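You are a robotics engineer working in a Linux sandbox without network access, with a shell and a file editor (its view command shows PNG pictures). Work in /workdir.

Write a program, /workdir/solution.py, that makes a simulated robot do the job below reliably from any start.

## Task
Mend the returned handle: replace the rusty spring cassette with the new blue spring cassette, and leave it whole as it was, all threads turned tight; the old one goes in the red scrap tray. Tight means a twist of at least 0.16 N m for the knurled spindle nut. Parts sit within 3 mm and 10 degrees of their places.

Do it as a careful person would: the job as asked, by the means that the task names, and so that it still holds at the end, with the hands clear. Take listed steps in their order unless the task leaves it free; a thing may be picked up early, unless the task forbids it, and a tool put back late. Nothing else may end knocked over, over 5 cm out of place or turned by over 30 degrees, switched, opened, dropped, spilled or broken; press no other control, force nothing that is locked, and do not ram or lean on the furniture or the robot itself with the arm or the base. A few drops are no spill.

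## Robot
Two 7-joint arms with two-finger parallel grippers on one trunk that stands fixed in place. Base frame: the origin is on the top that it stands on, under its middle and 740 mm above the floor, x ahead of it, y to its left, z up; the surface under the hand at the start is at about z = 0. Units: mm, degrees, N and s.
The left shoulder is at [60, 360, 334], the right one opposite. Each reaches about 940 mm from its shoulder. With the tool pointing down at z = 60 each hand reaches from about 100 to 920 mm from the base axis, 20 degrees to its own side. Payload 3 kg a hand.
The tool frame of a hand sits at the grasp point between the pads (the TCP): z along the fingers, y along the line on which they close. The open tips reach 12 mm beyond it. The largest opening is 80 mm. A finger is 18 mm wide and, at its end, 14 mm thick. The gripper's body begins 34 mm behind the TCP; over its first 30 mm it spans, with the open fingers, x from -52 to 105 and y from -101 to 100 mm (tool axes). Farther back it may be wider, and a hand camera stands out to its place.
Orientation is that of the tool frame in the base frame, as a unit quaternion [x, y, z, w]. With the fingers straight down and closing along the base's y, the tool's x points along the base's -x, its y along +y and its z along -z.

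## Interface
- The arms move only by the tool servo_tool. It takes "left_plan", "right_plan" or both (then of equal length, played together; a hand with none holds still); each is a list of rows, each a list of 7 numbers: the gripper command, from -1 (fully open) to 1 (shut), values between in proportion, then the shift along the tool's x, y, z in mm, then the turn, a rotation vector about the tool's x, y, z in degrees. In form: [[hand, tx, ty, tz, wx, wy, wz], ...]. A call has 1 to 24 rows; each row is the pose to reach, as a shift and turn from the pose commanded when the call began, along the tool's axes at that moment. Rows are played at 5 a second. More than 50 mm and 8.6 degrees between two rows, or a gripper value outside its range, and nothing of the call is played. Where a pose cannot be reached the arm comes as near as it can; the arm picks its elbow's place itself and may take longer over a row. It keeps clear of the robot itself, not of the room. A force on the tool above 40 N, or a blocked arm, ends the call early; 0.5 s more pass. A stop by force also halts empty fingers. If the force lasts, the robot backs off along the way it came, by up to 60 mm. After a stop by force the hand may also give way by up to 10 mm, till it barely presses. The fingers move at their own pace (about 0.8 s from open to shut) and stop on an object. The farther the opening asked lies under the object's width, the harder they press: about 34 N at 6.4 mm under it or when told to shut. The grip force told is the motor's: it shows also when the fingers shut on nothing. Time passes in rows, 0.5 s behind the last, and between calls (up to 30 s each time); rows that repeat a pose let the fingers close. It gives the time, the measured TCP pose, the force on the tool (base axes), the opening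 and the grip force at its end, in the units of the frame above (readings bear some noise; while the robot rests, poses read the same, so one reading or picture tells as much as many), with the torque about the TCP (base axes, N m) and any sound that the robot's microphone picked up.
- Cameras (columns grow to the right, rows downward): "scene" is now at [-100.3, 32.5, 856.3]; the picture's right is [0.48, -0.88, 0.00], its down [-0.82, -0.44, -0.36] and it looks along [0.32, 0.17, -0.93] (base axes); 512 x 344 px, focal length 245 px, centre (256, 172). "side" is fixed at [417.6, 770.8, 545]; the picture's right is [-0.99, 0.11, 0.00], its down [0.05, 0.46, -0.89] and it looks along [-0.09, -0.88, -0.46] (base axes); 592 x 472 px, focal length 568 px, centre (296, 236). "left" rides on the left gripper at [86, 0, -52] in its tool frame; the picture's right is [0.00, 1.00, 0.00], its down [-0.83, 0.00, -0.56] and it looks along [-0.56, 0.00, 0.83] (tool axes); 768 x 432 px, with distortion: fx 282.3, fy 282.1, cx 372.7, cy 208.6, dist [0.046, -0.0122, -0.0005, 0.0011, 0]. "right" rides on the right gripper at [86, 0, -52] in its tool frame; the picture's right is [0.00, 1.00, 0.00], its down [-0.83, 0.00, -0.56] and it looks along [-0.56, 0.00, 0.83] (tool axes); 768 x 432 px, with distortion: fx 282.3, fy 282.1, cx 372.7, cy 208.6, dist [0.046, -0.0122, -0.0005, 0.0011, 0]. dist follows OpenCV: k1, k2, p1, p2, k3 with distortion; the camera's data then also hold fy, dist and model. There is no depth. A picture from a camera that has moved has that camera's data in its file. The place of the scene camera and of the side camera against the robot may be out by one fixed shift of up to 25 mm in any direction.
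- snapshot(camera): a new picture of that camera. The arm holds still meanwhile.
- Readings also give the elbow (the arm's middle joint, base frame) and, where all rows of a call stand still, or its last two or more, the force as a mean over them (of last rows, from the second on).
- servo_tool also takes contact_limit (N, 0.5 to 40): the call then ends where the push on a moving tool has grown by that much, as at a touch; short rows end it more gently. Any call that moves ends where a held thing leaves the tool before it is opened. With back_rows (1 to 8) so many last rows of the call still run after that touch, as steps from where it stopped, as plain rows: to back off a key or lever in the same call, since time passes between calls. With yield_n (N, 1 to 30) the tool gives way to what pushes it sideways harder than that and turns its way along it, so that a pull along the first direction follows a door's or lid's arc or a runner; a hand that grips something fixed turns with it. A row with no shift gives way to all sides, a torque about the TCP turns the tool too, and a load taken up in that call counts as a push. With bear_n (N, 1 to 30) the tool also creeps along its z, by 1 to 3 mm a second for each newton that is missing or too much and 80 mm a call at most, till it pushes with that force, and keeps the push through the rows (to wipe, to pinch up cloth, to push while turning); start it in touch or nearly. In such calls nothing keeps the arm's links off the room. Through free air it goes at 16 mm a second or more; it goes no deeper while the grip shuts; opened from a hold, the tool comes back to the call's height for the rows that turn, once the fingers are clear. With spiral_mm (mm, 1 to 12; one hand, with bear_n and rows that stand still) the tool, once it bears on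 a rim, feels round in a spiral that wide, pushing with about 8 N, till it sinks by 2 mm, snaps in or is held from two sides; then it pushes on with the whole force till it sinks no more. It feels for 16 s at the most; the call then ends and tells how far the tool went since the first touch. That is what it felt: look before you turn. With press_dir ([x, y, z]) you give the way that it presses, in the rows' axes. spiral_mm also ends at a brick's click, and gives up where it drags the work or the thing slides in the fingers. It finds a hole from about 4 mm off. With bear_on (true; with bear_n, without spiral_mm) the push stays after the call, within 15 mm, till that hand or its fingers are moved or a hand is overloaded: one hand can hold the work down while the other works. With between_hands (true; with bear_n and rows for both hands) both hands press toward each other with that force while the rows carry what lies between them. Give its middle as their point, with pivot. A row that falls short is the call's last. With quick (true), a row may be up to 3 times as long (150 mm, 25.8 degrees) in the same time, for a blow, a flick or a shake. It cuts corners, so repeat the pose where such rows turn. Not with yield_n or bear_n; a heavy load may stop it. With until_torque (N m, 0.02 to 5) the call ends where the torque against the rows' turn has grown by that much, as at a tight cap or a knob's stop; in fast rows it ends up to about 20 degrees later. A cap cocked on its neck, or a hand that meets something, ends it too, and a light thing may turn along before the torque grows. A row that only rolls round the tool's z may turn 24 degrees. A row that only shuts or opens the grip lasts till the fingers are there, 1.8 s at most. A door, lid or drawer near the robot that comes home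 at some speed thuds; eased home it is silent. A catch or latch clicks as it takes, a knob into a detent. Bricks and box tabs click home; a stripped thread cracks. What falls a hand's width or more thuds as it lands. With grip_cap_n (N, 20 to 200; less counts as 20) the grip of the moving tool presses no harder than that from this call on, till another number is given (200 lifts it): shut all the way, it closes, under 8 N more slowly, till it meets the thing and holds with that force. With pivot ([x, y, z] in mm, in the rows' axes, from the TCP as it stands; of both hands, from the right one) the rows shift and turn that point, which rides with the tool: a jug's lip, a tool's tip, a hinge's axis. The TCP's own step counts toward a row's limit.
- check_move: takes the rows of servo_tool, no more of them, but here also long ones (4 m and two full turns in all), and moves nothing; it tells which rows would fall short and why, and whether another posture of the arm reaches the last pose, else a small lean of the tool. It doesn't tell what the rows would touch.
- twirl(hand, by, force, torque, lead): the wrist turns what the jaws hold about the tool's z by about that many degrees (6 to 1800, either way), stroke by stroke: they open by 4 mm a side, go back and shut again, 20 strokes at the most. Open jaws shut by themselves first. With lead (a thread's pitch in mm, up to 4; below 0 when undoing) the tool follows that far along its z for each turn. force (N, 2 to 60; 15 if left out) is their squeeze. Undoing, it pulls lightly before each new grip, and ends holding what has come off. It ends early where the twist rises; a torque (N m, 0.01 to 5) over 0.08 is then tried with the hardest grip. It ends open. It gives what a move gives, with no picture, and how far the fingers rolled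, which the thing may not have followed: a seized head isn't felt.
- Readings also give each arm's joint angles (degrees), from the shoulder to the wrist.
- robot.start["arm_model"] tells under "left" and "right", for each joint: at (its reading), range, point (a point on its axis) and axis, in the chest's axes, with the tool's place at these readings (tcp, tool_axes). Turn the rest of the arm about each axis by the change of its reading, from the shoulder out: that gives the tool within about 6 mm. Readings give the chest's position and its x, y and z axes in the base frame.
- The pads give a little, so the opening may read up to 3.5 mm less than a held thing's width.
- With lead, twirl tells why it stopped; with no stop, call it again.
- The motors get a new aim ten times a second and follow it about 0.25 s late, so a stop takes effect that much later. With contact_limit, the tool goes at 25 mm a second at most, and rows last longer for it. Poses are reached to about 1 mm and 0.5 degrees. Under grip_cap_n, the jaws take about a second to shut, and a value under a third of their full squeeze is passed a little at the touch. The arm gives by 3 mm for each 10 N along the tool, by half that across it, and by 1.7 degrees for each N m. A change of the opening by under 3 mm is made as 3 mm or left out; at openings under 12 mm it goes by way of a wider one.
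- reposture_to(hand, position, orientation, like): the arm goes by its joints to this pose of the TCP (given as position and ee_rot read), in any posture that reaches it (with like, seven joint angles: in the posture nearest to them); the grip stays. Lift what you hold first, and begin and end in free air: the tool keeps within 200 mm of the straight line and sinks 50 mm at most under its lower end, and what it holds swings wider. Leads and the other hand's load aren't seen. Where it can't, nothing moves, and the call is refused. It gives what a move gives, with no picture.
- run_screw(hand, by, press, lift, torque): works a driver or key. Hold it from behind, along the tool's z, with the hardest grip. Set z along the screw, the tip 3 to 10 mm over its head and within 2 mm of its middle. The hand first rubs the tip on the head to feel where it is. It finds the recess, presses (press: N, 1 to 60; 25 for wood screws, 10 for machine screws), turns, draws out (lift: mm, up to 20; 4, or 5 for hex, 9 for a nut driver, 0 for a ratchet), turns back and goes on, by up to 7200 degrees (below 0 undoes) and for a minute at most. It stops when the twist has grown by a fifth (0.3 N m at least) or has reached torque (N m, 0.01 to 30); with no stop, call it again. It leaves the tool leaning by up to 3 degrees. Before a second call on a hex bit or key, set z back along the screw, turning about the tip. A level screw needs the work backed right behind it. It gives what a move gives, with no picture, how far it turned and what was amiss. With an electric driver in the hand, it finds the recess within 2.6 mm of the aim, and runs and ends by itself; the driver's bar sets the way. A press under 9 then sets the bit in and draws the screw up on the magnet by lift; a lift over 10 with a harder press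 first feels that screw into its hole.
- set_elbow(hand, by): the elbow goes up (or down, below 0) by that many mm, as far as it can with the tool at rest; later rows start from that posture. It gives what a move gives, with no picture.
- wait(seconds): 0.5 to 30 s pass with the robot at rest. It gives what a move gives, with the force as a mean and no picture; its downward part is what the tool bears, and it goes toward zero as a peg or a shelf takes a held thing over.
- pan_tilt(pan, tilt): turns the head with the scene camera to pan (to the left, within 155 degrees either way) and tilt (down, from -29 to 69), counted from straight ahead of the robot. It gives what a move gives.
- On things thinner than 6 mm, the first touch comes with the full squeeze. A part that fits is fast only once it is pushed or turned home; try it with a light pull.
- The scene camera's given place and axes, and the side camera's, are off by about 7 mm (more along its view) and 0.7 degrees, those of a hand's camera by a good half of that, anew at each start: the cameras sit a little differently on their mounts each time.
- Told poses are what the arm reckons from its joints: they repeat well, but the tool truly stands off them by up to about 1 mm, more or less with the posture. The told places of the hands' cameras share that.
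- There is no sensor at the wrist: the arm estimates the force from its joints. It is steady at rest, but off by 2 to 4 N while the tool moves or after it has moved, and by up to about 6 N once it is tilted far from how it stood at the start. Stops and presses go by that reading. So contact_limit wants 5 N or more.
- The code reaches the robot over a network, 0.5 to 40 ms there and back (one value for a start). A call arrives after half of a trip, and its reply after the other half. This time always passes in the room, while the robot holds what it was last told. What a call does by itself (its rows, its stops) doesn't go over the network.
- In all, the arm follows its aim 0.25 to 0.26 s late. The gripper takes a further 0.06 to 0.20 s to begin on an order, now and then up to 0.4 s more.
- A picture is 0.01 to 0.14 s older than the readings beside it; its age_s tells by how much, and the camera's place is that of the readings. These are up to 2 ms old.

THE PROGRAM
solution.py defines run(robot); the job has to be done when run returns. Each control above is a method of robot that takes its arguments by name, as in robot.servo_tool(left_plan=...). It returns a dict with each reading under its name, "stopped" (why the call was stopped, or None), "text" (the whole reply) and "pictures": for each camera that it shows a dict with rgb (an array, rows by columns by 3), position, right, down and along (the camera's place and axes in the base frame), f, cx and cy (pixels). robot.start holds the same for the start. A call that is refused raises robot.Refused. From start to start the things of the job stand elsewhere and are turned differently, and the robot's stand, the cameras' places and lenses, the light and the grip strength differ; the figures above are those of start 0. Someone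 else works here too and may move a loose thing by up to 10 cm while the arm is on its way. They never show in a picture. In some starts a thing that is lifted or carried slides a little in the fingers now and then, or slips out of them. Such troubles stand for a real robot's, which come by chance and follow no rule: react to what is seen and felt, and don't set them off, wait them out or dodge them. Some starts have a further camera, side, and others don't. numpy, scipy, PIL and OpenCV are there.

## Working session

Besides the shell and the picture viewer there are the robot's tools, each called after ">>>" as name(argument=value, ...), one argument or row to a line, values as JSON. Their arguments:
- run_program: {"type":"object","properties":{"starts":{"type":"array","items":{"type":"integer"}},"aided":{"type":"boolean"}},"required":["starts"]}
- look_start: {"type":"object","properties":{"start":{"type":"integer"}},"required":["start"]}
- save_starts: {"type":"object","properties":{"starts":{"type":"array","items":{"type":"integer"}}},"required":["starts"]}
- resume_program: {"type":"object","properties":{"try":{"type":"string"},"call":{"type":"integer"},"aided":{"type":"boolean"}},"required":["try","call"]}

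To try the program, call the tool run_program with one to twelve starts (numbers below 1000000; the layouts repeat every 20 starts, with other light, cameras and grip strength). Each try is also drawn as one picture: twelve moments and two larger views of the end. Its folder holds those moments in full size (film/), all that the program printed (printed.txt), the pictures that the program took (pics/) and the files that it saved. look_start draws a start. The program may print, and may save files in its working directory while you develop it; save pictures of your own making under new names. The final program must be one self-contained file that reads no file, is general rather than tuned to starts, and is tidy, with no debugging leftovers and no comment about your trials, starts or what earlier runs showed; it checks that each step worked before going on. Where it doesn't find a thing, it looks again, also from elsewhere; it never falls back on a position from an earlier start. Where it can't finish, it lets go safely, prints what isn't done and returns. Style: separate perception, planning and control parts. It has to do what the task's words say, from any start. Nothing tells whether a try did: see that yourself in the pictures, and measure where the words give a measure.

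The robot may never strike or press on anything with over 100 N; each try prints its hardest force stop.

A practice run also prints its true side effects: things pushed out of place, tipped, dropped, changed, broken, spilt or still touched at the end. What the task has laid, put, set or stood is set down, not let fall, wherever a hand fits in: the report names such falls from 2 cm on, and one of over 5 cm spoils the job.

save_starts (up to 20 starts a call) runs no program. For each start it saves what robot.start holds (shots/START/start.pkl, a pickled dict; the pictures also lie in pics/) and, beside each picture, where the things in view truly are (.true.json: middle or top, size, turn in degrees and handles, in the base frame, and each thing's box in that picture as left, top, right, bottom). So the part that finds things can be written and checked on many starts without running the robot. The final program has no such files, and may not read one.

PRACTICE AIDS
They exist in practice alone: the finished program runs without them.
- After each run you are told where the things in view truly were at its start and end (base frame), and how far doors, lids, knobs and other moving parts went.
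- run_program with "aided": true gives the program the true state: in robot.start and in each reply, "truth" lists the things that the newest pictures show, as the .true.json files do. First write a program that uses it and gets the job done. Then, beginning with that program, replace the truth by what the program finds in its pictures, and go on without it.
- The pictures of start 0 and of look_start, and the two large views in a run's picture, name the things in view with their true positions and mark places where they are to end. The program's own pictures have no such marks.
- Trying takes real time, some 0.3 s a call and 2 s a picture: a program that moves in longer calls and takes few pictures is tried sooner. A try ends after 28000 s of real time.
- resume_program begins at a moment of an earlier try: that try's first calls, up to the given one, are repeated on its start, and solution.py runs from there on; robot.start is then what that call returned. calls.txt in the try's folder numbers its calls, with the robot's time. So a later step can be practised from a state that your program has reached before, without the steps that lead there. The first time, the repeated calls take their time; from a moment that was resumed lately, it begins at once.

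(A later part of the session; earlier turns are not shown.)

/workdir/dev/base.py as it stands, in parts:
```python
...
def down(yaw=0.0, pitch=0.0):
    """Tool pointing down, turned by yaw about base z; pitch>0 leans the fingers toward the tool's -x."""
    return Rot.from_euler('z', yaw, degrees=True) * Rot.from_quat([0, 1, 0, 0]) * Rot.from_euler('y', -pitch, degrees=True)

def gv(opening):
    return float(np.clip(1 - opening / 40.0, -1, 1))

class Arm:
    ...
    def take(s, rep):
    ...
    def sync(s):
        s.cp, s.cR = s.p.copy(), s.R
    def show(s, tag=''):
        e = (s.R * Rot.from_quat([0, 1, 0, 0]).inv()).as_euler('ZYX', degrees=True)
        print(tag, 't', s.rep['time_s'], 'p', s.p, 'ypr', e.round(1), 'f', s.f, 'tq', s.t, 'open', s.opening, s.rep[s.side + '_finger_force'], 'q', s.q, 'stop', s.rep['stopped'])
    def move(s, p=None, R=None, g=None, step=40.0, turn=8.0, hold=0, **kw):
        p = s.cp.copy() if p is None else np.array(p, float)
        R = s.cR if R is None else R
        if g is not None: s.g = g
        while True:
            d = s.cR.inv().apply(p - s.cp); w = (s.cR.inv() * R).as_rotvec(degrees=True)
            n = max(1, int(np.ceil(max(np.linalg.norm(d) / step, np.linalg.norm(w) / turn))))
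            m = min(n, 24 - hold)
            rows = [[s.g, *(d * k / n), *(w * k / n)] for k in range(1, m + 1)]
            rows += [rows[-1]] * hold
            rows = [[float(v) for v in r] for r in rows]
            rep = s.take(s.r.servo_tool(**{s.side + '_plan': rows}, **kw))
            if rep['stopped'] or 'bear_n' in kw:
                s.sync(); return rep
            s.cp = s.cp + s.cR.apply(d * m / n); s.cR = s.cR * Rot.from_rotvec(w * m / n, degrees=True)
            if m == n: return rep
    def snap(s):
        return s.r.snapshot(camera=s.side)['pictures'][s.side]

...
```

```bash
cd /workdir; cut -c1-220 runs/003_start1/printed.txt
```

```text
 t 2.3 p [299.4 -20.7 339.6] ypr [0. 0. 0.] f [ 0.4 -0.7 -0.8] tq [ 0.01 -0.24  0.1 ] open 80.2 0.0 q [20.9, -27.5, 31.2, 141.3, 15.5, 63.5, 42.1] stop None
 t 3.8 p [299.7 -20.1 150.7] ypr [0.  0.1 0. ] f [ 1.9 -0.2  0.9] tq [-0.03  0.08  0.09] open 80.2 0.0 q [15.4, -3.1, 40.1, 153.3, 4.2, 29.2, 51.7] stop None
 t 4.9 p [299.5 -20.7 108.1] ypr [0.1 0.  0. ] f [1.  0.6 0.4] tq [-0.11  0.12 -0.04] open 80.2 0.1 q [15.1, 6.4, 37.6, 153.3, -10.5, 21.9, 62.2] stop None
grip t 6.6 p [299.5 -19.6 108. ] ypr [ 0.1 -0.1  0.1] f [ 1.5  4.3 -0.2] tq [-0.1   0.03 -0.12] open 55.9 24.0 q [15.2, 6.5, 37.6, 153.3, -10.6, 21.8, 62.3] stop None
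lift t 7.8 p [299.5 -19.6 108. ] ypr [ 0.1 -0.   0.1] f [ 0.   6.4 -6.1] tq [-0.05  0.04 -0.16] open 55.9 24.0 q [15.2, 6.5, 37.6, 153.2, -10.5, 21.8, 62.2] stop None
lift t 8.9 p [299.5 -19.6 108. ] ypr [ 0.1 -0.   0.1] f [  1.8   8.8 -12.9] tq [-0.05  0.01 -0.15] open 55.9 24.1 q [15.1, 6.5, 37.7, 153.2, -10.4, 21.8, 62.2] stop None
lift t 10.0 p [299.5 -19.7 108. ] ypr [0.1 0.1 0.1] f [  3.9  11.2 -19.4] tq [-0.07  0.01 -0.15] open 55.9 24.1 q [15.1, 6.5, 37.7, 153.2, -10.4, 21.9, 62.1] stop None
lift t 11.1 p [300.  -20.1 118.3] ypr [ 0.1 -0.1  0.1] f [ 2.5  0.2 -1.3] tq [-0.02  0.26 -0.24] open 55.9 23.7 q [14.5, 4.1, 39.0, 153.5, -6.5, 23.4, 59.3] stop None
lift t 12.2 p [299.9 -20.3 125. ] ypr [ 0.1 -0.1  0.1] f [ 2.5  0.9 -1.9] tq [-0.07  0.3  -0.17] open 55.9 23.9 q [14.4, 2.5, 39.7, 153.6, -3.9, 24.4, 57.4] stop None
 t 13.2 p [299.4 -20.3 180.3] ypr [ 0.1 -0.   0.1] f [ 1.1 -0.1 -1. ] tq [ 0.05  0.05 -0.28] open 55.9 24.3 q [16.4, -9.1, 39.8, 152.6, 10.3, 34.8, 47.3] stop None
 t 15.8 p [ 240.3 -185.9  180.4] ypr [ 0.2 -0.   0.1] f [1.1 0.  0.2] tq [0.24 0.12 0.  ] open 55.9 24.6 q [-12.7, -98.5, 77.2, 173.9, 78.3, 99.7, -6.8] stop None
 t 16.6 p [ 241.9 -184.8  168.7] ypr [ 0.2  0.5 -0.5] f [ 0.9 -0.4  1.1] tq [0.03 0.05 0.18] open 55.9 24.8 q [-13.2, -98.6, 80.5, 173.6, 81.0, 100.0, -7.1] stop None
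set t 18.0 p [ 242.3 -183.6  156.4] ypr [ 0.2  0.5 -0.5] f [ 2.  -1.1  0.4] tq [0.35 0.27 0.24] open 55.9 25.0 q [-12.7, -98.6, 83.9, 173.8, 84.4, 99.6, -6.7] stop None
 t 19.1 p [ 242.5 -183.4  157.6] ypr [ 0.2  0.5 -0.5] f [ 1.9 -0.9  0.2] tq [0.24 0.21 0.15] open 80.2 0.0 q [-12.8, -98.6, 83.6, 173.8, 84.1, 99.6, -6.8] stop None
 t 20.4 p [ 242.1 -184.2  312.5] ypr [ 0.2  0.3 -0.3] f [ 2.   2.5 -1.4] tq [-0.29  0.21 -0.05] open 80.2 0.1 q [-14.8, -83.9, 46.4, 162.7, 46.0, 96.2, -2.5] stop None
 t 22.1 p [322.7  36.6 311.1] ypr [ 0.1  0.6 -0.7] f [0.2 0.6 0.5] tq [-0.01 -0.32 -0.06] open 80.2 0.1 q [-33.2, -60.0, 72.2, 128.7, 55.5, 84.7, 15.1] stop None
 t 22.8 p [321.6  36.  271.4] ypr [ 0.2  0.5 -0.3] f [0.6 0.2 0. ] tq [-0.06  0.11 -0.13] open 80.2 0.1 q [-32.2, -57.0, 76.9, 132.2, 56.7, 77.6, 15.5] stop None
[{'name': 'blue spring cassette', 'centre': [358.0, -275.0, 7.0], 'size': [43.0, 38.0, 13.0], 'yaw': -49.0, 'tilt': 0, 'foot_top_z': [0.0, 13.0]}, {'name': 'stop cam', 'centre': [300.0, -16.0, 97.0], 'size': [36.0, 27.0,
 t 24.2 p [347.2  36.2 256.7] ypr [-0.2 25.4 -0.5] f [ 1.4  0.3 -0.3] tq [-0.19  0.06 -0.27] open 80.2 0.1 q [-55.8, -43.3, 90.6, 118.5, 52.8, 94.1, 13.6] stop None
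 t 25.5 p [322.4  35.8 261.4] ypr [-0.2  0.2 -0.3] f [ 1.2 -0.8 -0.4] tq [ 0.22  0.36 -0.01] open 80.2 0.1 q [-32.3, -56.4, 78.2, 132.9, 57.1, 75.7, 15.8] stop None
 t 26.2 p [322.5  36.  246. ] ypr [-0.2  0.5 -0.5] f [ 0.1 -0.9  0.5] tq [-0.03  0.14  0.05] open 80.2 0.0 q [-33.0, -56.2, 80.4, 133.5, 58.3, 74.1, 15.5] stop None
 t 27.0 p [322.4  36.  255.9] ypr [-0.2  0.5 -0.5] f [ 0.3 -0.2 -2.9] tq [-0.02  0.02 -0.31] open 80.2 0.1 q [-32.5, -56.0, 79.0, 133.1, 57.3, 75.0, 15.8] stop None
 t 29.9 p [322.3  36.3 256.2] ypr [90.3  0.5  0.2] f [ 2.6  0.1 -0.5] tq [-0.03  0.25 -0.08] open 80.2 0.0 q [-27.2, -38.3, 79.0, 134.9, 43.2, 62.3, -65.4] stop None
 t 35.0 p [322.3  35.7 256.1] ypr [-90.3  -0.3  -0.2] f [ 1.7 -0.7 -0.2] tq [-0.03  0.27 -0.02] open 80.2 0.0 q [-32.8, -57.8, 78.8, 133.1, 58.7, 76.2, 105.1] stop None
```

View /workdir/runs/003_start1/film.png

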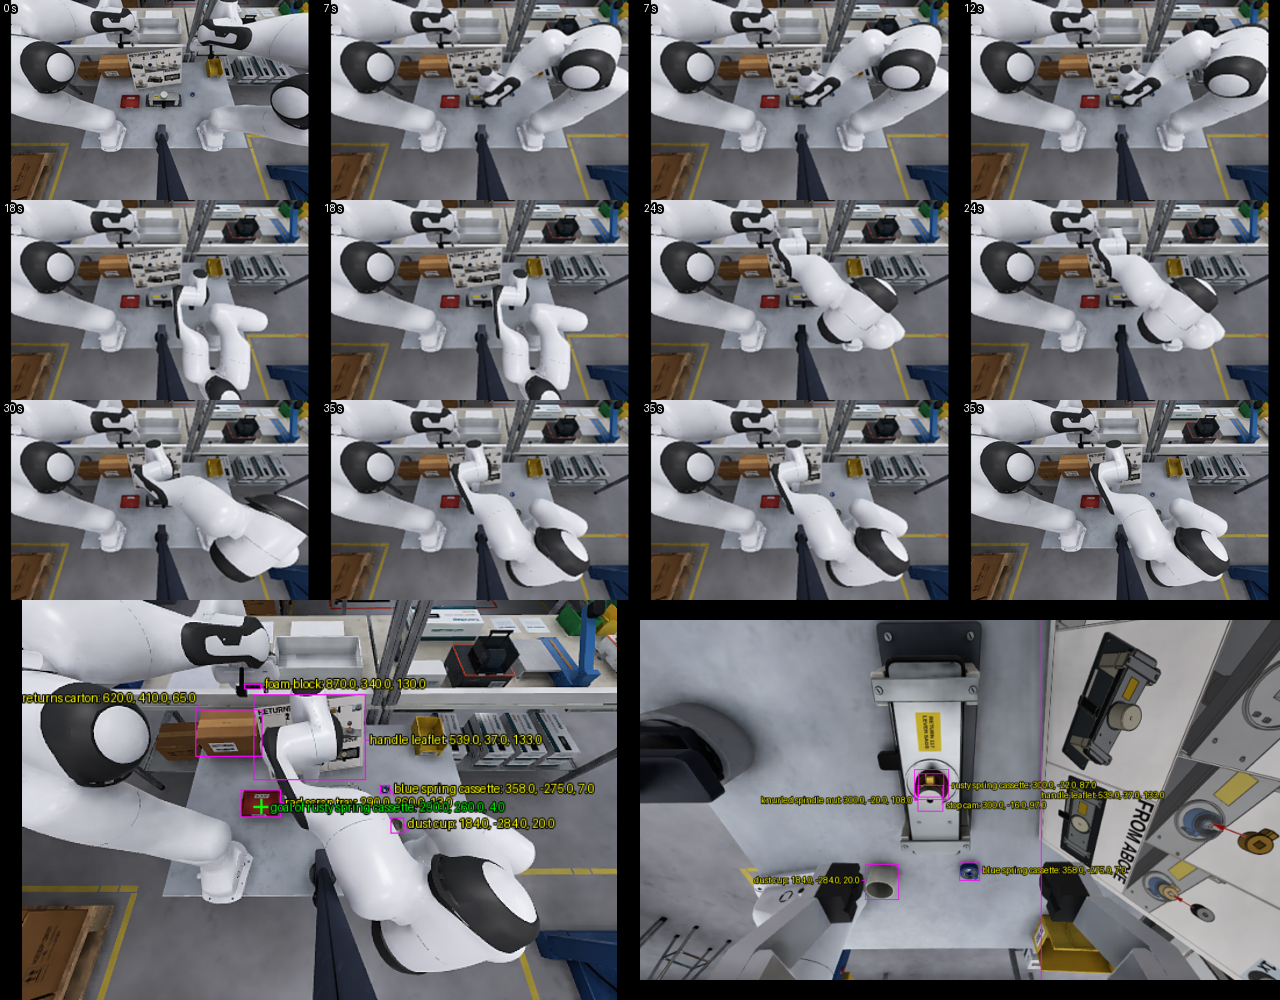

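```bash
cd /workdir; python3 - <<'EOF'
s=open('dev/base.py').read()
s=s.replace("""            if m == n: return rep
""","""            x = extra(rep)
            if x: print('   NOTE', x)
            if np.linalg.norm(s.cp - s.p) > 12: raise RuntimeError('short')
            if m == n: return rep
""").replace("""                s.sync(); return rep
""","""                print('   NOTE', extra(rep)); s.sync(); return rep
""")
s+='''
def extra(rep):
    skip = ('time_s', 'left_', 'right_', 'chest', 'head pan', 'right joints', 'left joints')
    return ' | '.join(l for l in rep['text'].split('\\n') if not l.startswith(skip))

def brief(rep, names=('stop cam', 'knurled spindle nut', 'dust cup', 'rusty spring cassette', 'blue spring cassette')):
    for t in rep.get('truth', []):
        if t['name'] in names: print('     ', t['name'], t['centre'], t['yaw'], t['tilt'])
'''
open('dev/base.py','w').write(s)
EOF
cat > dev/e2.py <<'EOF'
def run(robot):
    A = Arm(robot, 'right')
    x, y = 300, -20
    A.move([x, y, 340]); A.show()
    A.move([x, y, 150], down(0)); A.show()
    A.move([x, y, 108], step=15); A.show()
    A.move(g=1, grip_cap_n=35); A.show('grip'); A.snap()
    A.move([x, y, 130], step=2); A.show('lift')
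    A.move([x, y, 180]); A.show(); A.snap()
    A.move([x-130, y+90, 180]); A.show()
    A.move([x-130, y+90, 36]); A.show()
    A.move([x-130, y+90, 24], step=3, contact_limit=6); A.show('set')
    A.move(g=-1); A.show()
    A.move([x-130, y+90, 180]); A.show()
    A.move([x, y, 180]); A.show()
    A.move([x, y, 140]); A.show(); brief(robot.snapshot(camera='right'))
    A.move([x+25, y, 125], down(0, -25)); A.show(); A.snap()
    A.move([x, y, 130], down(0, 0)); A.show()
    A.move([x, y, 115], down(0, 0)); A.show(); A.snap()
    A.move([x, y, 125], down(90, 0)); A.show(); A.snap()
    A.move([x, y, 125], down(-90, 0)); A.show(); A.snap()
    robot.snapshot(camera='side')
    A.move([x, y, 125], down(0, 0)); A.show()
    A.move([x, y, 115.5], g=gv(40)); A.show()
    A.move(g=1); A.show('grip nut'); brief(robot.snapshot(camera='right'))
    r = A.take(robot.twirl(hand='right', by=-360, force=30, lead=-1.25)); A.show('twirl'); print(extra(r)); brief(robot.snapshot(camera='right'))
EOF
cat dev/base.py dev/e2.py > solution.py
```

```text
(no output)
```

>>> run_program(
  starts=[1],
  aided=true,
)

```text
start 1: the program ran to its end; ended at 62 s after 32 calls; force stops 0; side effects: none; picture: runs/004_start1/film.png
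truly, at the start (base frame, mm): blue spring cassette middle [358.0, -275.0, 7.0], turned -49.0 degrees; dust cup middle [300.0, -20.0, 100.0], turned -90.0 degrees; red scrap tray top [290.0, 260.0, 4.0], turned -90.0 degrees; returns carton middle [620.0, 410.0, 65.0], turned -88.0 degrees; handle leaflet middle [539.0, 37.0, 133.0], turned -80.0 degrees; foam block middle [870.0, 340.0, 130.0]; test bin middle [620.0, -500.0, 38.0], turned -93.0 degrees; red scrap tray middle [290.0, 260.0, 13.0], turned -90.0 degrees
truly, at the end (base frame, mm): blue spring cassette middle [358.0, -275.0, 7.0], turned -49.0 degrees; stop cam middle [300.0, -16.0, 98.0], turned -90.0 degrees; knurled spindle nut middle [300.0, -20.0, 109.0], turned -105.0 degrees; dust cup middle [170.0, 70.0, 20.0], turned -90.0 degrees; rusty spring cassette middle [300.0, -22.0, 87.0], turned -90.0 degrees; red scrap tray top [290.0, 260.0, 4.0], turned -90.0 degrees; handle leaflet middle [539.0, 37.0, 133.0], turned -80.0 degrees; red scrap tray middle [290.0, 260.0, 13.0], turned -90.0 degrees; returns carton middle [620.0, 410.0, 65.0], turned -88.0 degrees; foam block middle [870.0, 340.0, 130.0]
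 q [17.1, -8.9, 39.0, 152.6, 10.0, 34.7, 47.4] stop None
 t 18.7 p [300.5 -20.1 140.8] ypr [0.1 0.  0. ] f [2.5 1.  1.2] tq [-0.28  0.25 -0.08] open 80.2 0.0 q [14.6, -0.9, 40.3, 153.3, 1.1, 27.3, 53.9] stop None
      blue spring cassette [358.0, -275.0, 7.0] -49.0 0
      stop cam [300.0, -16.0, 97.0] -90.0 0
      knurled spindle nut [300.0, -20.0, 108.0] -90.0 0
      dust cup [170.0, 70.0, 20.0] -90.0 0
      rusty spring cassette [300.0, -22.0, 87.0] -90.0 0
 t 20.1 p [325.4 -20.7 124.7] ypr [-0.  25.1 -0.1] f [1.2 0.2 0.5] tq [-0.19  0.16 -0.22] open 80.2 0.0 q [9.4, 13.0, 36.4, 138.5, 13.3, 49.4, 36.0] stop None
 t 21.4 p [300.5 -19.9 130.5] ypr [-0.2 -0.2  0.1] f [ 0.9  0.4 -1.8] tq [0.04 0.04 0.12] open 80.2 0.1 q [16.6, 1.3, 37.8, 153.5, -2.3, 25.3, 56.6] stop None
 t 22.1 p [300.3 -20.4 115.4] ypr [-0.2 -0.1  0. ] f [0.3 1.9 0.4] tq [-0.13 -0.16  0.05] open 80.2 0.0 q [16.7, 4.6, 36.6, 153.4, -7.2, 23.0, 60.0] stop None
 t 25.1 p [300.4 -20.4 124.6] ypr [89.8  0.   0.2] f [ 1.7  1.6 -1.3] tq [-0.05  0.13 -0.16] open 80.2 0.0 q [10.5, 2.8, 43.4, 153.3, -4.4, 24.8, -32.0] stop None
 t 32.8 p [300.4 -19.9 124.5] ypr [-90.2  -0.1   0.1] f [ 1.4  1.3 -0.3] tq [-0.36  0.22  0.13] open 80.2 0.1 q [144.7, 34.6, -82.1, 148.7, 57.1, 41.9, 105.4] stop None
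 t 35.7 p [300.4 -20.8 124.9] ypr [0.2 0.1 0.1] f [ 1.6 -0.2 -0.1] tq [0.1  0.28 0.05] open 80.2 0.1 q [139.0, 15.5, -78.7, 151.8, 32.8, 29.1, 31.1] stop None
 t 36.9 p [300.2 -20.6 115.7] ypr [-0.2  0.1 -0. ] f [1.5 0.1 0.1] tq [0.07 0.07 0.07] open 39.9 0.1 q [133.6, 16.4, -72.7, 151.5, 35.2, 28.0, 29.8] stop None
grip nut t 38.0 p [300.1 -19.7 115.9] ypr [-0.1  0.   0.1] f [ 1.2  3.6 -0.2] tq [ 0.02  0.12 -0.03] open 25.1 31.1 q [133.6, 16.4, -72.7, 151.5, 35.2, 28.0, 29.8] stop None
      blue spring cassette [358.0, -275.0, 7.0] -49.0 0
      stop cam [300.0, -16.0, 97.0] -90.0 0
      knurled spindle nut [300.0, -20.0, 108.0] -90.0 0
      dust cup [170.0, 70.0, 20.0] -90.0 0
      rusty spring cassette [300.0, -22.0, 86.0] -90.0 0
twirl t 62.1 p [300.9 -19.7 116.6] ypr [ 1.8e+02  1.0e-01 -1.0e-01] f [ 1.4  0.1 -1.2] tq [-0.02 -0.01 -0.03] open 39.5 0.0 q [76.9, 3.8, -21.5, 153.3, 3.5, 23.0, -127.8] stop None
fingers rolled: -360.0 | strokes: 3
      blue spring cassette [358.0, -275.0, 7.0] -49.0 0
      stop cam [300.0, -16.0, 98.0] -90.0 0
      knurled spindle nut [300.0, -20.0, 109.0] -105.0 0
      dust cup [170.0, 70.0, 20.0] -90.0 0
      rusty spring cassette [300.0, -22.0, 87.0] -90.0 0
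```

```bash
cd /workdir; cut -c1-400 runs/004_start1/printed.txt | head -24; ls runs/004_start1/pics | grep png | tr '\n' ' '; tail -5 runs/004_start1/calls.txt
```

```text
 t 2.3 p [299.6 -20.6 340. ] ypr [0. 0. 0.] f [ 0.5 -0.7 -0.7] tq [ 0.   -0.22  0.11] open 80.2 0.0 q [20.8, -27.4, 31.2, 141.3, 15.4, 63.5, 42.1] stop None
 t 3.8 p [299.9 -19.7 150.7] ypr [0. 0. 0.] f [1.8 0.2 0.7] tq [-0.04  0.11  0.09] open 80.2 0.0 q [15.4, -3.0, 40.1, 153.2, 4.1, 29.2, 51.8] stop None
 t 4.9 p [299.8 -20.3 108.1] ypr [0.1 0.  0. ] f [1.2 0.1 0.8] tq [-0.08  0.15 -0.05] open 80.2 0.1 q [15.1, 6.5, 37.6, 153.2, -10.5, 22.0, 62.2] stop None
grip t 6.5 p [299.8 -19.8 108.3] ypr [ 0.1 -0.   0.1] f [1.7 3.7 0.2] tq [-0.1   0.11  0.02] open 55.9 31.4 q [15.2, 6.5, 37.6, 153.2, -10.5, 21.9, 62.2] stop None
   NOTE heard: pop
lift t 9.2 p [299.9 -20.3 130.2] ypr [ 0.1 -0.1  0.1] f [ 0.3  1.1 -1.7] tq [-0.02  0.09 -0.04] open 55.9 32.3 q [14.4, 1.3, 40.0, 153.6, -2.0, 25.4, 56.1] stop None
 t 10.1 p [299.6 -20.6 180.3] ypr [0.1 0.  0. ] f [ 0.   1.2 -2.7] tq [-0.08  0.   -0.24] open 55.9 32.3 q [16.5, -9.1, 39.6, 152.6, 10.2, 34.8, 47.3] stop None
 t 11.6 p [169.2  70.1 180.1] ypr [ 0.1 -0.   0.1] f [ 0.8  0.5 -1.2] tq [-0.11  0.1  -0.09] open 55.9 32.7 q [23.5, -4.5, 52.9, 147.6, 6.3, 35.2, 71.0] stop None
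 t 12.9 p [169.9  70.1  36. ] ypr [ 0.1 -0.   0.1] f [ 0.4 -0.8  0.6] tq [-0.02  0.2  -0.11] open 55.9 32.6 q [39.2, 25.5, 29.0, 143.5, -41.8, 18.2, 105.9] stop None
   NOTE stopped in row 4 (right hand): the force on the tool changed by as much as was asked; the commanded pose now lies on the row's line, as far along as the tool got
set t 14.3 p [169.7  69.8  27.9] ypr [0.1 0.  0. ] f [1.3 1.2 0.2] tq [-0.15  0.23  0.13] open 55.9 33.0 q [42.7, 26.3, 25.5, 143.1, -41.0, 16.9, 105.5] stop stopped in row 4 (right hand): the force on the tool changed by as much as was asked; the commanded pose now lies on the row's line, as far along as the tool got
 t 15.2 p [169.8  70.   27.8] ypr [0.1 0.  0. ] f [1.2 0.7 0.1] tq [-0.05  0.22  0.11] open 80.2 0.1 q [42.7, 26.3, 25.4, 143.1, -41.2, 16.8, 105.7] stop None
 t 16.5 p [170.   69.7 179.9] ypr [ 0.1 -0.   0.1] f [1.5 0.7 0.1] tq [0.04 0.13 0.01] open 80.2 0.2 q [23.6, -4.6, 52.7, 147.7, 6.4, 35.1, 70.9] stop None
 t 18.0 p [300.  -20.8 179.8] ypr [ 0.1 -0.   0.1] f [1.6 0.3 0.2] tq [0.   0.26 0.04] open 80.2 0.1 q [17.1, -8.9, 39.0, 152.6, 10.0, 34.7, 47.4] stop None
 t 18.7 p [300.5 -20.1 140.8] ypr [0.1 0.  0. ] f [2.5 1.  1.2] tq [-0.28  0.25 -0.08] open 80.2 0.0 q [14.6, -0.9, 40.3, 153.3, 1.1, 27.3, 53.9] stop None
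      blue spring cassette [358.0, -275.0, 7.0] -49.0 0
      stop cam [300.0, -16.0, 97.0] -90.0 0
      knurled spindle nut [300.0, -20.0, 108.0] -90.0 0
      dust cup [170.0, 70.0, 20.0] -90.0 0
      rusty spring cassette [300.0, -22.0, 87.0] -90.0 0
 t 20.1 p [325.4 -20.7 124.7] ypr [-0.  25.1 -0.1] f [1.2 0.2 0.5] tq [-0.19  0.16 -0.22] open 80.2 0.0 q [9.4, 13.0, 36.4, 138.5, 13.3, 49.4, 36.0] stop None
 t 21.4 p [300.5 -19.9 130.5] ypr [-0.2 -0.2  0.1] f [ 0.9  0.4 -1.8] tq [0.04 0.04 0.12] open 80.2 0.1 q [16.6, 1.3, 37.8, 153.5, -2.3, 25.3, 56.6] stop None
 t 22.1 p [300.3 -20.4 115.4] ypr [-0.2 -0.1  0. ] f [0.3 1.9 0.4] tq [-0.13 -0.16  0.05] open 80.2 0.0 q [16.7, 4.6, 36.6, 153.4, -7.2, 23.0, 60.0] stop None
 t 25.1 p [300.4 -20.4 124.6] ypr [89.8  0.   0.2] f [ 1.7  1.6 -1.3] tq [-0.05  0.13 -0.16] open 80.2 0.0 q [10.5, 2.8, 43.4, 153.3, -4.4, 24.8, -32.0] stop None
000_left.png 000_right.png 000_scene.png 000_side.png 006_right.png 009_right.png 019_right.png 021_right.png 024_right.png 027_right.png 030_right.png 031_side.png 036_right.png 039_right.png 28 36.9 s servo_tool
29 38.0 s servo_tool
30 38.1 s snapshot
31 62.1 s twirl
32 62.2 s snapshot
```

```bash
cd /workdir; cat > dev/mont.py <<'EOF'
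import sys
from PIL import Image
def mont(files, box=None, scale=2, cols=2, out='v/a.png'):
    ims=[Image.open(f).convert('RGB') for f in files]
    if box: ims=[i.crop(box) for i in ims]
    ims=[i.resize((int(i.width*scale),int(i.height*scale)),Image.LANCZOS) for i in ims]
    w=max(i.width for i in ims); h=max(i.height for i in ims)
    W=Image.new('RGB',(w*cols,h*((len(ims)+cols-1)//cols)))
    for k,i in enumerate(ims): W.paste(i,((k%cols)*w,(k//cols)*h))
    W.save('/workdir/'+out)
EOF
python3 -c "
import sys; sys.path.insert(0,'dev')
from mont import *
d='runs/004_start1/pics/'
mont([d+f'{n:03d}_right.png' for n in (21,24,27,30,36,39)],(265,150,485,380),2.3,3)
"
```

```text
(no output)
```

View /workdir/v/a.png

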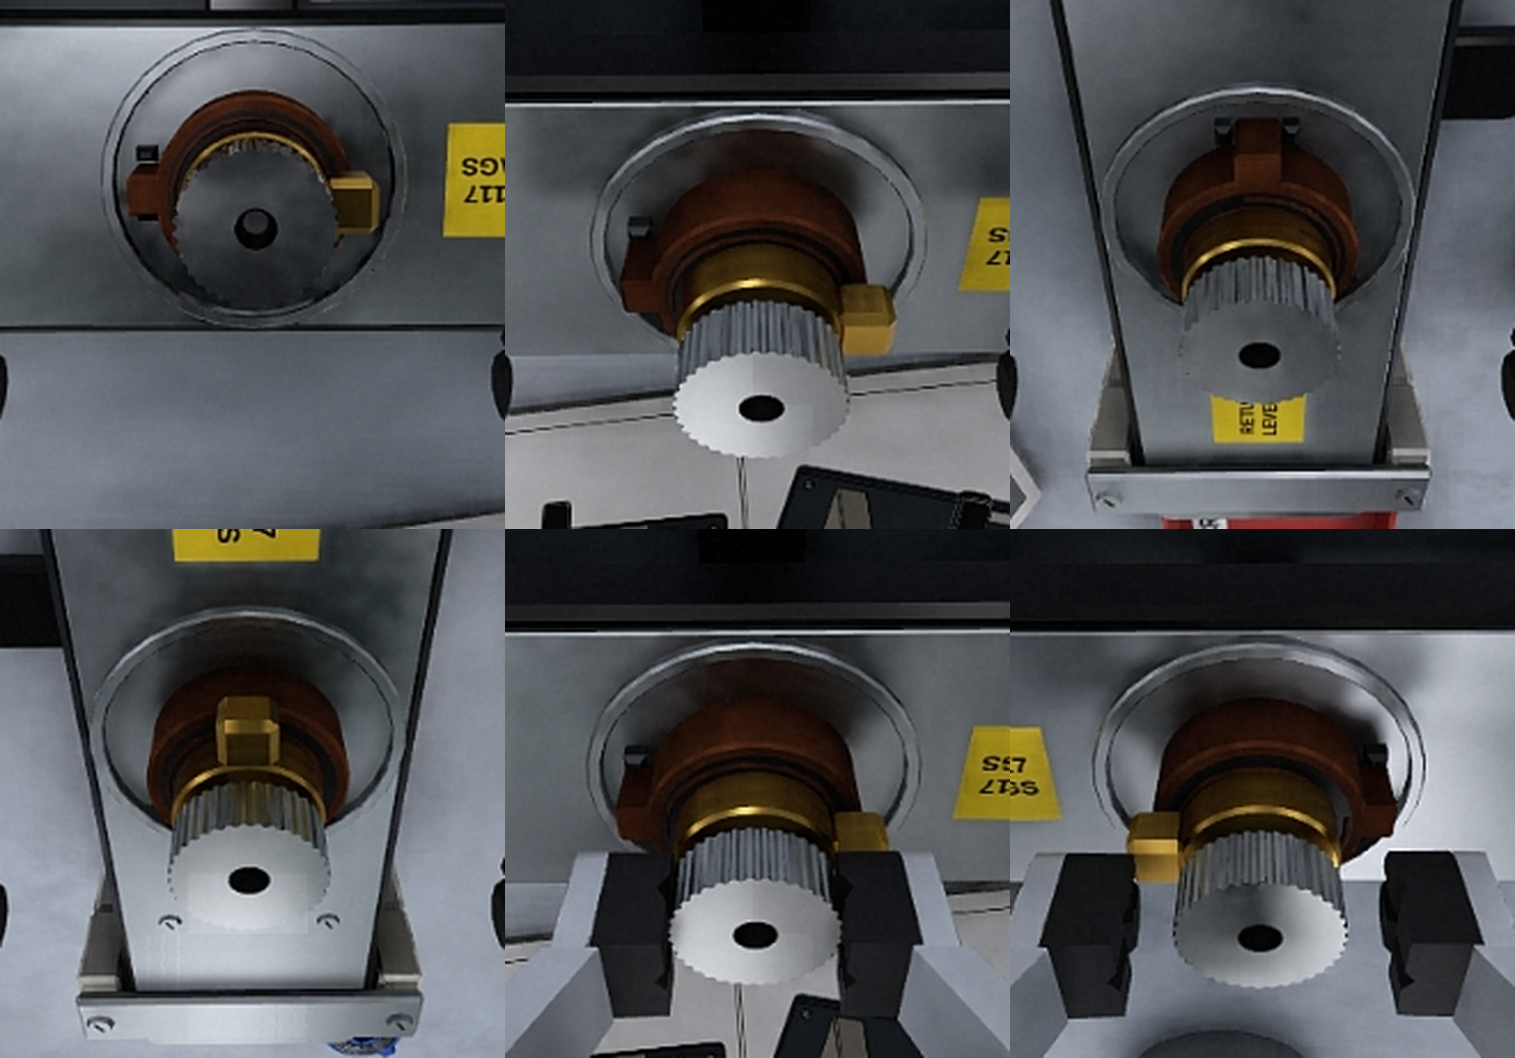

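View /workdir/runs/004_start1/pics/031_side.png

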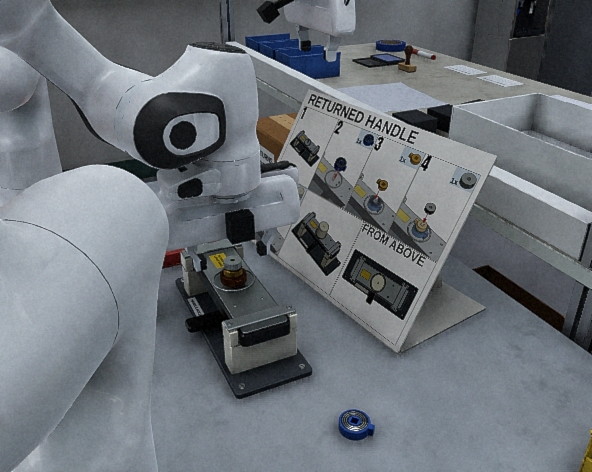

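```bash
cd /workdir; cat > dev/e3.py <<'EOF'
def run(robot):
    A = Arm(robot, 'right')
    A.show()
    for i in range(4):
        r = A.take(robot.twirl(hand='right', by=-720, force=20, lead=-1.0)); A.show('twirl'); print(extra(r)); brief(robot.snapshot(camera='right'), ['knurled spindle nut'])
        if A.opening < 28: break
    A.sync(); A.g = 1
    A.move(A.cp + [0, 0, 25], step=5); A.show(); brief(robot.snapshot(camera='right'))
EOF
cat dev/base.py dev/e3.py > solution.py
```

```text
(no output)
```

>>> resume_program(
  try="004_start1",
  call=32,
  aided=true,
)

```text
start 1: the program ran to its end; ended at 215 s after 8 calls; force stops 0; side effects: spindle nut is still touched; picture: runs/005_start1/film.png
truly, at the start (base frame, mm): blue spring cassette middle [358.0, -275.0, 7.0], turned -49.0 degrees; dust cup middle [300.0, -20.0, 100.0], turned -90.0 degrees; red scrap tray top [290.0, 260.0, 4.0], turned -90.0 degrees; returns carton middle [620.0, 410.0, 65.0], turned -88.0 degrees; handle leaflet middle [539.0, 37.0, 133.0], turned -80.0 degrees; foam block middle [870.0, 340.0, 130.0]; test bin middle [620.0, -500.0, 38.0], turned -93.0 degrees; red scrap tray middle [290.0, 260.0, 13.0], turned -90.0 degrees
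truly, at the end (base frame, mm): blue spring cassette middle [358.0, -275.0, 7.0], turned -49.0 degrees; stop cam middle [300.0, -16.0, 98.0], turned -90.0 degrees; knurled spindle nut middle [300.0, -20.0, 144.0], turned -45.0 degrees; dust cup middle [170.0, 70.0, 20.0], turned -90.0 degrees; rusty spring cassette middle [300.0, -22.0, 87.0], turned -90.0 degrees; red scrap tray top [290.0, 260.0, 4.0], turned -90.0 degrees; handle leaflet middle [539.0, 37.0, 133.0], turned -80.0 degrees; red scrap tray middle [290.0, 260.0, 13.0], turned -90.0 degrees; returns carton middle [620.0, 410.0, 65.0], turned -88.0 degrees; foam block middle [870.0, 340.0, 130.0]
 t 62.2 p [300.9 -19.6 116.6] ypr [ 1.8e+02  1.0e-01 -1.0e-01] f [ 1.3  0.3 -0.9] tq [-0.03 -0.03 -0.04] open 39.5 0.1 q [76.9, 3.8, -21.5, 153.3, 3.5, 23.0, -127.8] stop None
twirl t 121.7 p [300.3 -19.8 118.1] ypr [-1.8e+02 -1.0e-01 -8.0e-01] f [ 0.8 -0.5  0.1] tq [ 0.05  0.12 -0.01] open 38.8 0.1 q [38.3, 3.3, 16.1, 153.8, -0.9, 22.4, -124.9] stop None
fingers rolled: -720.0 | strokes: 5
      knurled spindle nut [300.0, -20.0, 111.0] -105.0 0
twirl t 181.6 p [299.6 -19.6 119.5] ypr [179.9  -0.6  -0.7] f [1.7 1.1 0.9] tq [-0.2   0.22 -0.09] open 38.8 0.1 q [25.3, 3.4, 28.8, 153.5, -1.8, 23.3, -124.2] stop None
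fingers rolled: -720.0 | strokes: 5
      knurled spindle nut [300.0, -20.0, 113.0] -106.0 0
twirl t 213.8 p [300.6 -19.8 125.7] ypr [-120.1    0.3   -0.9] f [ 0.5  0.4 -0.5] tq [-0.02  0.11 -0.05] open 24.7 19.2 q [18.9, 2.4, 35.3, 153.4, -1.2, 24.5, -184.7] stop it has come off its thread and is still held
fingers rolled: -420.0 | strokes: 3 | stopped: it has come off its thread and is still held
      knurled spindle nut [300.0, -20.0, 119.0] -45.0 1
 t 215.4 p [300.2 -19.8 151. ] ypr [-120.1    0.2   -0.8] f [ 0.3  0.6 -2.6] tq [-0.09  0.11 -0.03] open 24.7 31.1 q [19.5, -3.0, 35.8, 153.3, 5.4, 29.0, -189.4] stop None
      blue spring cassette [358.0, -275.0, 7.0] -49.0 0
      stop cam [300.0, -16.0, 98.0] -90.0 0
      knurled spindle nut [300.0, -20.0, 144.0] -45.0 1
      dust cup [170.0, 70.0, 20.0] -90.0 0
      rusty spring cassette [300.0, -22.0, 87.0] -90.0 0
```

```bash
cd /workdir; ls runs dev; tail -9 runs/005_start1/calls.txt; ls runs/005_start1/pics | grep png | tr '\n' ' '
```

```text
dev:
base.py
e1.py
e2.py
e3.py
mont.py

runs:
002_start1
003_start1
004_start1
005_start1
32 62.2 s snapshot
33 121.7 s twirl
34 121.8 s snapshot
35 181.6 s twirl
36 181.7 s snapshot
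37 213.8 s twirl
38 213.9 s snapshot
39 215.4 s servo_tool
40 215.4 s snapshot
040_right.png 043_right.png 046_right.png 049_right.png 051_right.png 
```

```bash
cd /workdir; cat > dev/e4.py <<'EOF'
def run(robot):
    A = Arm(robot, 'right')
    x, y = 300, -20
    A.move([x, y, 150], down(179)); A.move([x, y, 150], down(90)); A.show(); A.snap()
    A.move([x, y + 58, 150]); A.move([x, y + 58, 100]); A.move([x, y + 58, 88], step=3, contact_limit=6); A.show('nut down')
    A.move(g=gv(45)); A.move([x, y + 58, 130]); A.move([x, y, 130]); A.show(); brief(robot.snapshot(camera='right'))
    A.move([x, y, 106.5], step=10); A.show(); A.snap()
    A.move(g=1, grip_cap_n=25); A.show('cam grip'); A.snap()
    for z in (108, 111, 115, 120, 130):
        A.move([x, y, z], hold=1); A.show('lift')
    A.move([x, y, 145]); brief(robot.snapshot(camera='right'))
    A.move([x, y - 58, 145]); A.move([x, y - 58, 100]); A.move([x, y - 58, 88], step=3, contact_limit=6); A.show('cam down')
    A.move(g=gv(55)); A.move([x, y - 58, 130]); A.move([x, y, 130]); A.show(); brief(robot.snapshot(camera='right'))
    A.move([x, y, 95], step=10); A.show(); A.snap()
    A.move(g=1, grip_cap_n=25); A.show('cas grip'); A.snap()
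    for z in (97, 100, 105, 115, 130):
        A.move([x, y, z], hold=1); A.show('lift')
    A.move([x, y, 145]); brief(robot.snapshot(camera='right'))
    L = Arm(robot, 'left')
    L.move([450, 330, 340], down(0)); L.show()
    A.move([300, 100, 200], down(90)); A.show(); robot.snapshot(camera='side'); robot.snapshot(camera='scene')
    A.move([300, -250, 200], down(90)); A.show(); robot.snapshot(camera='side')
    A.move([300, -250, 200], down(0)); A.show(); robot.snapshot(camera='side')
    A.move([x, y, 145], down(90)); A.show()
EOF
cat dev/base.py dev/e4.py > solution.py
```

```text
(no output)
```

>>> resume_program(
  try="005_start1",
  call=40,
  aided=true,
)

```text
start 1: the program ran to its end; ended at 260 s after 48 calls; force stops 0; side effects: old cassette is still touched; picture: runs/006_start1/film.png
truly, at the start (base frame, mm): blue spring cassette middle [358.0, -275.0, 7.0], turned -49.0 degrees; dust cup middle [300.0, -20.0, 100.0], turned -90.0 degrees; red scrap tray top [290.0, 260.0, 4.0], turned -90.0 degrees; returns carton middle [620.0, 410.0, 65.0], turned -88.0 degrees; handle leaflet middle [539.0, 37.0, 133.0], turned -80.0 degrees; foam block middle [870.0, 340.0, 130.0]; test bin middle [620.0, -500.0, 38.0], turned -93.0 degrees; red scrap tray middle [290.0, 260.0, 13.0], turned -90.0 degrees
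truly, at the end (base frame, mm): blue spring cassette middle [358.0, -275.0, 7.0], turned -49.0 degrees; stop cam middle [300.0, -74.0, 85.0], turned -90.0 degrees; dust cup middle [170.0, 70.0, 20.0], turned -90.0 degrees; rusty spring cassette middle [300.0, -22.0, 136.0], turned -90.0 degrees; red scrap tray top [290.0, 260.0, 4.0], turned -90.0 degrees; handle leaflet middle [539.0, 37.0, 133.0], turned -80.0 degrees; red scrap tray middle [290.0, 260.0, 13.0], turned -90.0 degrees; returns carton middle [620.0, 410.0, 65.0], turned -88.0 degrees
.5, -2.5, 25.5, -33.4] stop None
      blue spring cassette [358.0, -275.0, 7.0] -49.0 0
      stop cam [300.0, -74.0, 85.0] -90.0 0
      knurled spindle nut [300.0, 38.0, 86.0] 165.0 0
      dust cup [170.0, 70.0, 20.0] -90.0 0
      rusty spring cassette [300.0, -22.0, 87.0] -90.0 0
 t 241.5 p [299.9 -19.9  95.6] ypr [90.2 -0.1 -0.1] f [ 1.1  1.  -0.3] tq [0.03 0.15 0.05] open 54.7 0.1 q [12.0, 9.8, 39.3, 152.7, -17.8, 20.5, -22.6] stop None
cas grip t 243.1 p [300.  -19.9  95.5] ypr [90.2 -0.2 -0. ] f [ 0.9  1.1 -0.1] tq [-0.08  0.13 -0.03] open 36.9 23.7 q [12.0, 9.8, 39.2, 152.7, -17.9, 20.5, -22.6] stop None
lift t 244.0 p [299.8 -20.   96.8] ypr [90.2 -0.2 -0. ] f [ 1.5  1.2 -2.1] tq [-0.12  0.2  -0.13] open 36.9 23.4 q [11.8, 9.5, 39.5, 152.8, -17.3, 20.7, -22.9] stop None
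lift t 244.9 p [300.  -20.2 100.3] ypr [90.2 -0.2 -0. ] f [ 1.6  0.7 -2. ] tq [ 0.    0.22 -0.23] open 36.9 23.9 q [11.3, 8.8, 40.3, 152.9, -15.9, 21.1, -24.0] stop None
lift t 245.8 p [299.9 -20.1 104.6] ypr [90.2 -0.2 -0. ] f [ 1.1  1.  -0.9] tq [-0.14  0.07 -0.22] open 36.9 23.5 q [10.7, 7.8, 41.4, 153.0, -14.0, 21.6, -25.4] stop None
lift t 246.7 p [299.9 -19.9 114.8] ypr [90.2 -0.2 -0. ] f [ 0.3  1.3 -1.1] tq [-0.26 -0.06 -0.02] open 36.9 23.3 q [9.5, 5.3, 43.4, 153.3, -9.4, 23.0, -28.6] stop None
lift t 247.7 p [300.1 -20.  129.7] ypr [90.2  0.   0. ] f [ 0.3  0.5 -1.3] tq [-0.28 -0.03 -0.26] open 36.9 23.4 q [8.8, 1.7, 45.4, 153.5, -2.8, 25.3, -33.4] stop None
      blue spring cassette [358.0, -275.0, 7.0] -49.0 0
      stop cam [300.0, -74.0, 85.0] -90.0 0
      dust cup [170.0, 70.0, 20.0] -90.0 0
      rusty spring cassette [299.0, -23.0, 136.0] -90.0 0
 t 249.9 p [449.5 330.3 339.5] ypr [ 0.1 -0.1 -0. ] f [1.1 0.3 1. ] tq [0.12 0.06 0.26] open 80.2 0.1 q [4.7, -28.0, -0.3, 145.7, -0.1, 62.2, 4.6] stop None
 t 251.2 p [300.1 100.  199.3] ypr [90.2  0.   0. ] f [ 0.5 -0.8  0.2] tq [ 0.16 -0.03 -0.04] open 36.9 23.6 q [14.9, 8.8, 47.5, 132.4, -9.7, 42.0, -20.8] stop None
 t 253.7 p [ 299.5 -250.4  200.1] ypr [89.8  0.1 -0.1] f [ 0.8  0.4 -0.6] tq [ 0.03  0.15 -0.01] open 36.9 24.3 q [-18.3, -61.3, 56.2, 173.9, 53.5, 64.7, -102.4] stop None
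 t 256.7 p [ 299.4 -249.9  200.3] ypr [ 0.1  0.1 -0.3] f [0.7 2.  1.1] tq [-0.17  0.1   0.02] open 36.9 23.2 q [-27.0, -74.3, 65.1, 172.2, 63.1, 77.7, -19.7] stop None
 t 259.6 p [299.9 -19.5 145. ] ypr [90.   0.2  0. ] f [ 0.9 -0.5  0.4] tq [ 0.02 -0.12  0.01] open 36.9 23.3 q [-30.4, -55.0, 90.8, 147.1, 69.5, 60.8, -81.7] stop None
```

```bash
cd /workdir; cut -c1-150 runs/006_start1/printed.txt | grep -v -e 'blue spring' -e 'dust cup' | head -34; ls runs/006_start1/pics | grep png | tr '\n' ' '; tail -3 runs/006_start1/calls.txt
```

```text
 t 220.5 p [300.2 -19.9 149.2] ypr [90.3  0.2  0.1] f [1.8 1.1 0. ] tq [-0.02  0.16 -0.11] open 24.7 31.1 q [14.4, -2.7, 41.0, 153.1, 3.5, 29.2, -38.0
   NOTE stopped in row 4 (right hand): the force on the tool changed by as much as was asked; the commanded pose now lies on the row's line, as far al
nut down t 223.7 p [300.6  38.   92.5] ypr [90.2 -0.1  0.1] f [0.4 0.  1.1] tq [0.09 0.12 0.12] open 24.7 31.2 q [21.3, 16.7, 34.2, 143.2, -22.6, 24.6
 t 226.2 p [299.8 -20.5 130. ] ypr [90.2 -0.2 -0. ] f [1.9 0.9 0.3] tq [-0.23  0.35  0.06] open 44.5 0.0 q [12.2, 1.3, 42.2, 153.6, -1.7, 25.2, -34.3]
      stop cam [300.0, -16.0, 98.0] -90.0 0
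      knurled spindle nut [300.0, 38.0, 86.0] 165.0 0
      rusty spring cassette [300.0, -22.0, 87.0] -90.0 0
 t 227.4 p [298.8 -19.8 106.6] ypr [90.2 -0.   0.2] f [ 2.1 -0.7  1.1] tq [0.12 0.33 0.11] open 44.5 0.0 q [13.2, 7.0, 39.3, 153.2, -11.7, 21.8, -26.9
cam grip t 228.9 p [299.8 -19.9 106.7] ypr [90.2 -0.2 -0.1] f [ 5.4 -0.6  0.7] tq [-0.02  0.27  0.01] open 25.8 22.8 q [13.2, 7.0, 39.2, 153.2, -12.0,
lift t 229.8 p [300.  -19.7 108.2] ypr [90.2 -0.2 -0. ] f [ 1.9 -0.7  0. ] tq [-0.17  0.16 -0.07] open 25.8 22.8 q [13.0, 6.6, 39.6, 153.2, -11.1, 22.
lift t 230.8 p [299.6 -19.9 111.4] ypr [90.2 -0.2 -0. ] f [ 0.8  1.1 -0.9] tq [-0.26  0.05 -0.16] open 25.8 22.9 q [12.8, 5.9, 40.1, 153.3, -9.9, 22.4
lift t 231.7 p [300.  -19.8 115.3] ypr [90.2 -0.2 -0. ] f [ 1.4  0.8 -1.5] tq [-0.06  0.03 -0.26] open 25.8 22.8 q [12.5, 5.0, 40.7, 153.4, -8.2, 22.9
lift t 232.6 p [299.9 -20.  120.2] ypr [90.2 -0.2 -0. ] f [ 1.7  0.5 -2.1] tq [ 0.07 -0.02 -0.21] open 25.8 23.0 q [12.2, 3.8, 41.4, 153.5, -6.1, 23.7
lift t 233.5 p [299.3 -20.3 130. ] ypr [90.2 -0.2 -0. ] f [ 0.9  0.3 -3.3] tq [-0.03 -0.01 -0.27] open 25.8 22.7 q [12.1, 1.4, 42.3, 153.6, -2.0, 25.3
      stop cam [299.0, -15.0, 136.0] -90.0 0
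      rusty spring cassette [300.0, -22.0, 87.0] -90.0 0
   NOTE stopped in row 4 (right hand): the force on the tool changed by as much as was asked; the commanded pose now lies on the row's line, as far al
cam down t 237.4 p [299.8 -77.9  92.9] ypr [90.2 -0.2 -0. ] f [ 1.  -0.7  1.5] tq [0.07 0.27 0.12] open 25.8 22.7 q [9.3, 3.3, 38.5, 161.3, -7.2, 16.1
 t 240.2 p [299.3 -19.8 130.2] ypr [90.2  0.   0. ] f [-0.2  0.6 -0.2] tq [-0.28 -0.11  0.  ] open 54.7 0.1 q [9.3, 1.5, 45.1, 153.5, -2.5, 25.5, -33.
      stop cam [300.0, -74.0, 85.0] -90.0 0
      knurled spindle nut [300.0, 38.0, 86.0] 165.0 0
      rusty spring cassette [300.0, -22.0, 87.0] -90.0 0
 t 241.5 p [299.9 -19.9  95.6] ypr [90.2 -0.1 -0.1] f [ 1.1  1.  -0.3] tq [0.03 0.15 0.05] open 54.7 0.1 q [12.0, 9.8, 39.3, 152.7, -17.8, 20.5, -22.6
cas grip t 243.1 p [300.  -19.9  95.5] ypr [90.2 -0.2 -0. ] f [ 0.9  1.1 -0.1] tq [-0.08  0.13 -0.03] open 36.9 23.7 q [12.0, 9.8, 39.2, 152.7, -17.9,
lift t 244.0 p [299.8 -20.   96.8] ypr [90.2 -0.2 -0. ] f [ 1.5  1.2 -2.1] tq [-0.12  0.2  -0.13] open 36.9 23.4 q [11.8, 9.5, 39.5, 152.8, -17.3, 20.
lift t 244.9 p [300.  -20.2 100.3] ypr [90.2 -0.2 -0. ] f [ 1.6  0.7 -2. ] tq [ 0.    0.22 -0.23] open 36.9 23.9 q [11.3, 8.8, 40.3, 152.9, -15.9, 21.
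lift t 245.8 p [299.9 -20.1 104.6] ypr [90.2 -0.2 -0. ] f [ 1.1  1.  -0.9] tq [-0.14  0.07 -0.22] open 36.9 23.5 q [10.7, 7.8, 41.4, 153.0, -14.0, 21.
lift t 246.7 p [299.9 -19.9 114.8] ypr [90.2 -0.2 -0. ] f [ 0.3  1.3 -1.1] tq [-0.26 -0.06 -0.02] open 36.9 23.3 q [9.5, 5.3, 43.4, 153.3, -9.4, 23.0,
lift t 247.7 p [300.1 -20.  129.7] ypr [90.2  0.   0. ] f [ 0.3  0.5 -1.3] tq [-0.28 -0.03 -0.26] open 36.9 23.4 q [8.8, 1.7, 45.4, 153.5, -2.8, 25.3,
      stop cam [300.0, -74.0, 85.0] -90.0 0
      rusty spring cassette [299.0, -23.0, 136.0] -90.0 0
 t 249.9 p [449.5 330.3 339.5] ypr [ 0.1 -0.1 -0. ] f [1.1 0.3 1. ] tq [0.12 0.06 0.26] open 80.2 0.1 q [4.7, -28.0, -0.3, 145.7, -0.1, 62.2, 4.6] sto
 t 251.2 p [300.1 100.  199.3] ypr [90.2  0.   0. ] f [ 0.5 -0.8  0.2] tq [ 0.16 -0.03 -0.04] open 36.9 23.6 q [14.9, 8.8, 47.5, 132.4, -9.7, 42.0, -2
 t 253.7 p [ 299.5 -250.4  200.1] ypr [89.8  0.1 -0.1] f [ 0.8  0.4 -0.6] tq [ 0.03  0.15 -0.01] open 36.9 24.3 q [-18.3, -61.3, 56.2, 173.9, 53.5, 64
053_right.png 056_right.png 064_right.png 066_right.png 068_right.png 075_right.png 083_right.png 085_right.png 087_right.png 094_right.png 098_side.png 099_scene.png 101_side.png 103_side.png 86 256.7 s servo_tool
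87 256.7 s snapshot
88 259.6 s servo_tool
```

```bash
cd /workdir; python3 -c "
import sys; sys.path.insert(0,'dev')
from mont import *
d='runs/006_start1/pics/'
mont([d+f'{n:03d}_right.png' for n in (53,64,68,75,83,87,94,56)],(265,100,485,400),1.8,4)
mont([d+f'{n:03d}_side.png' for n in (101,103)],None,1.2,2,'v/b.png')
"
```

```text
(no output)
```

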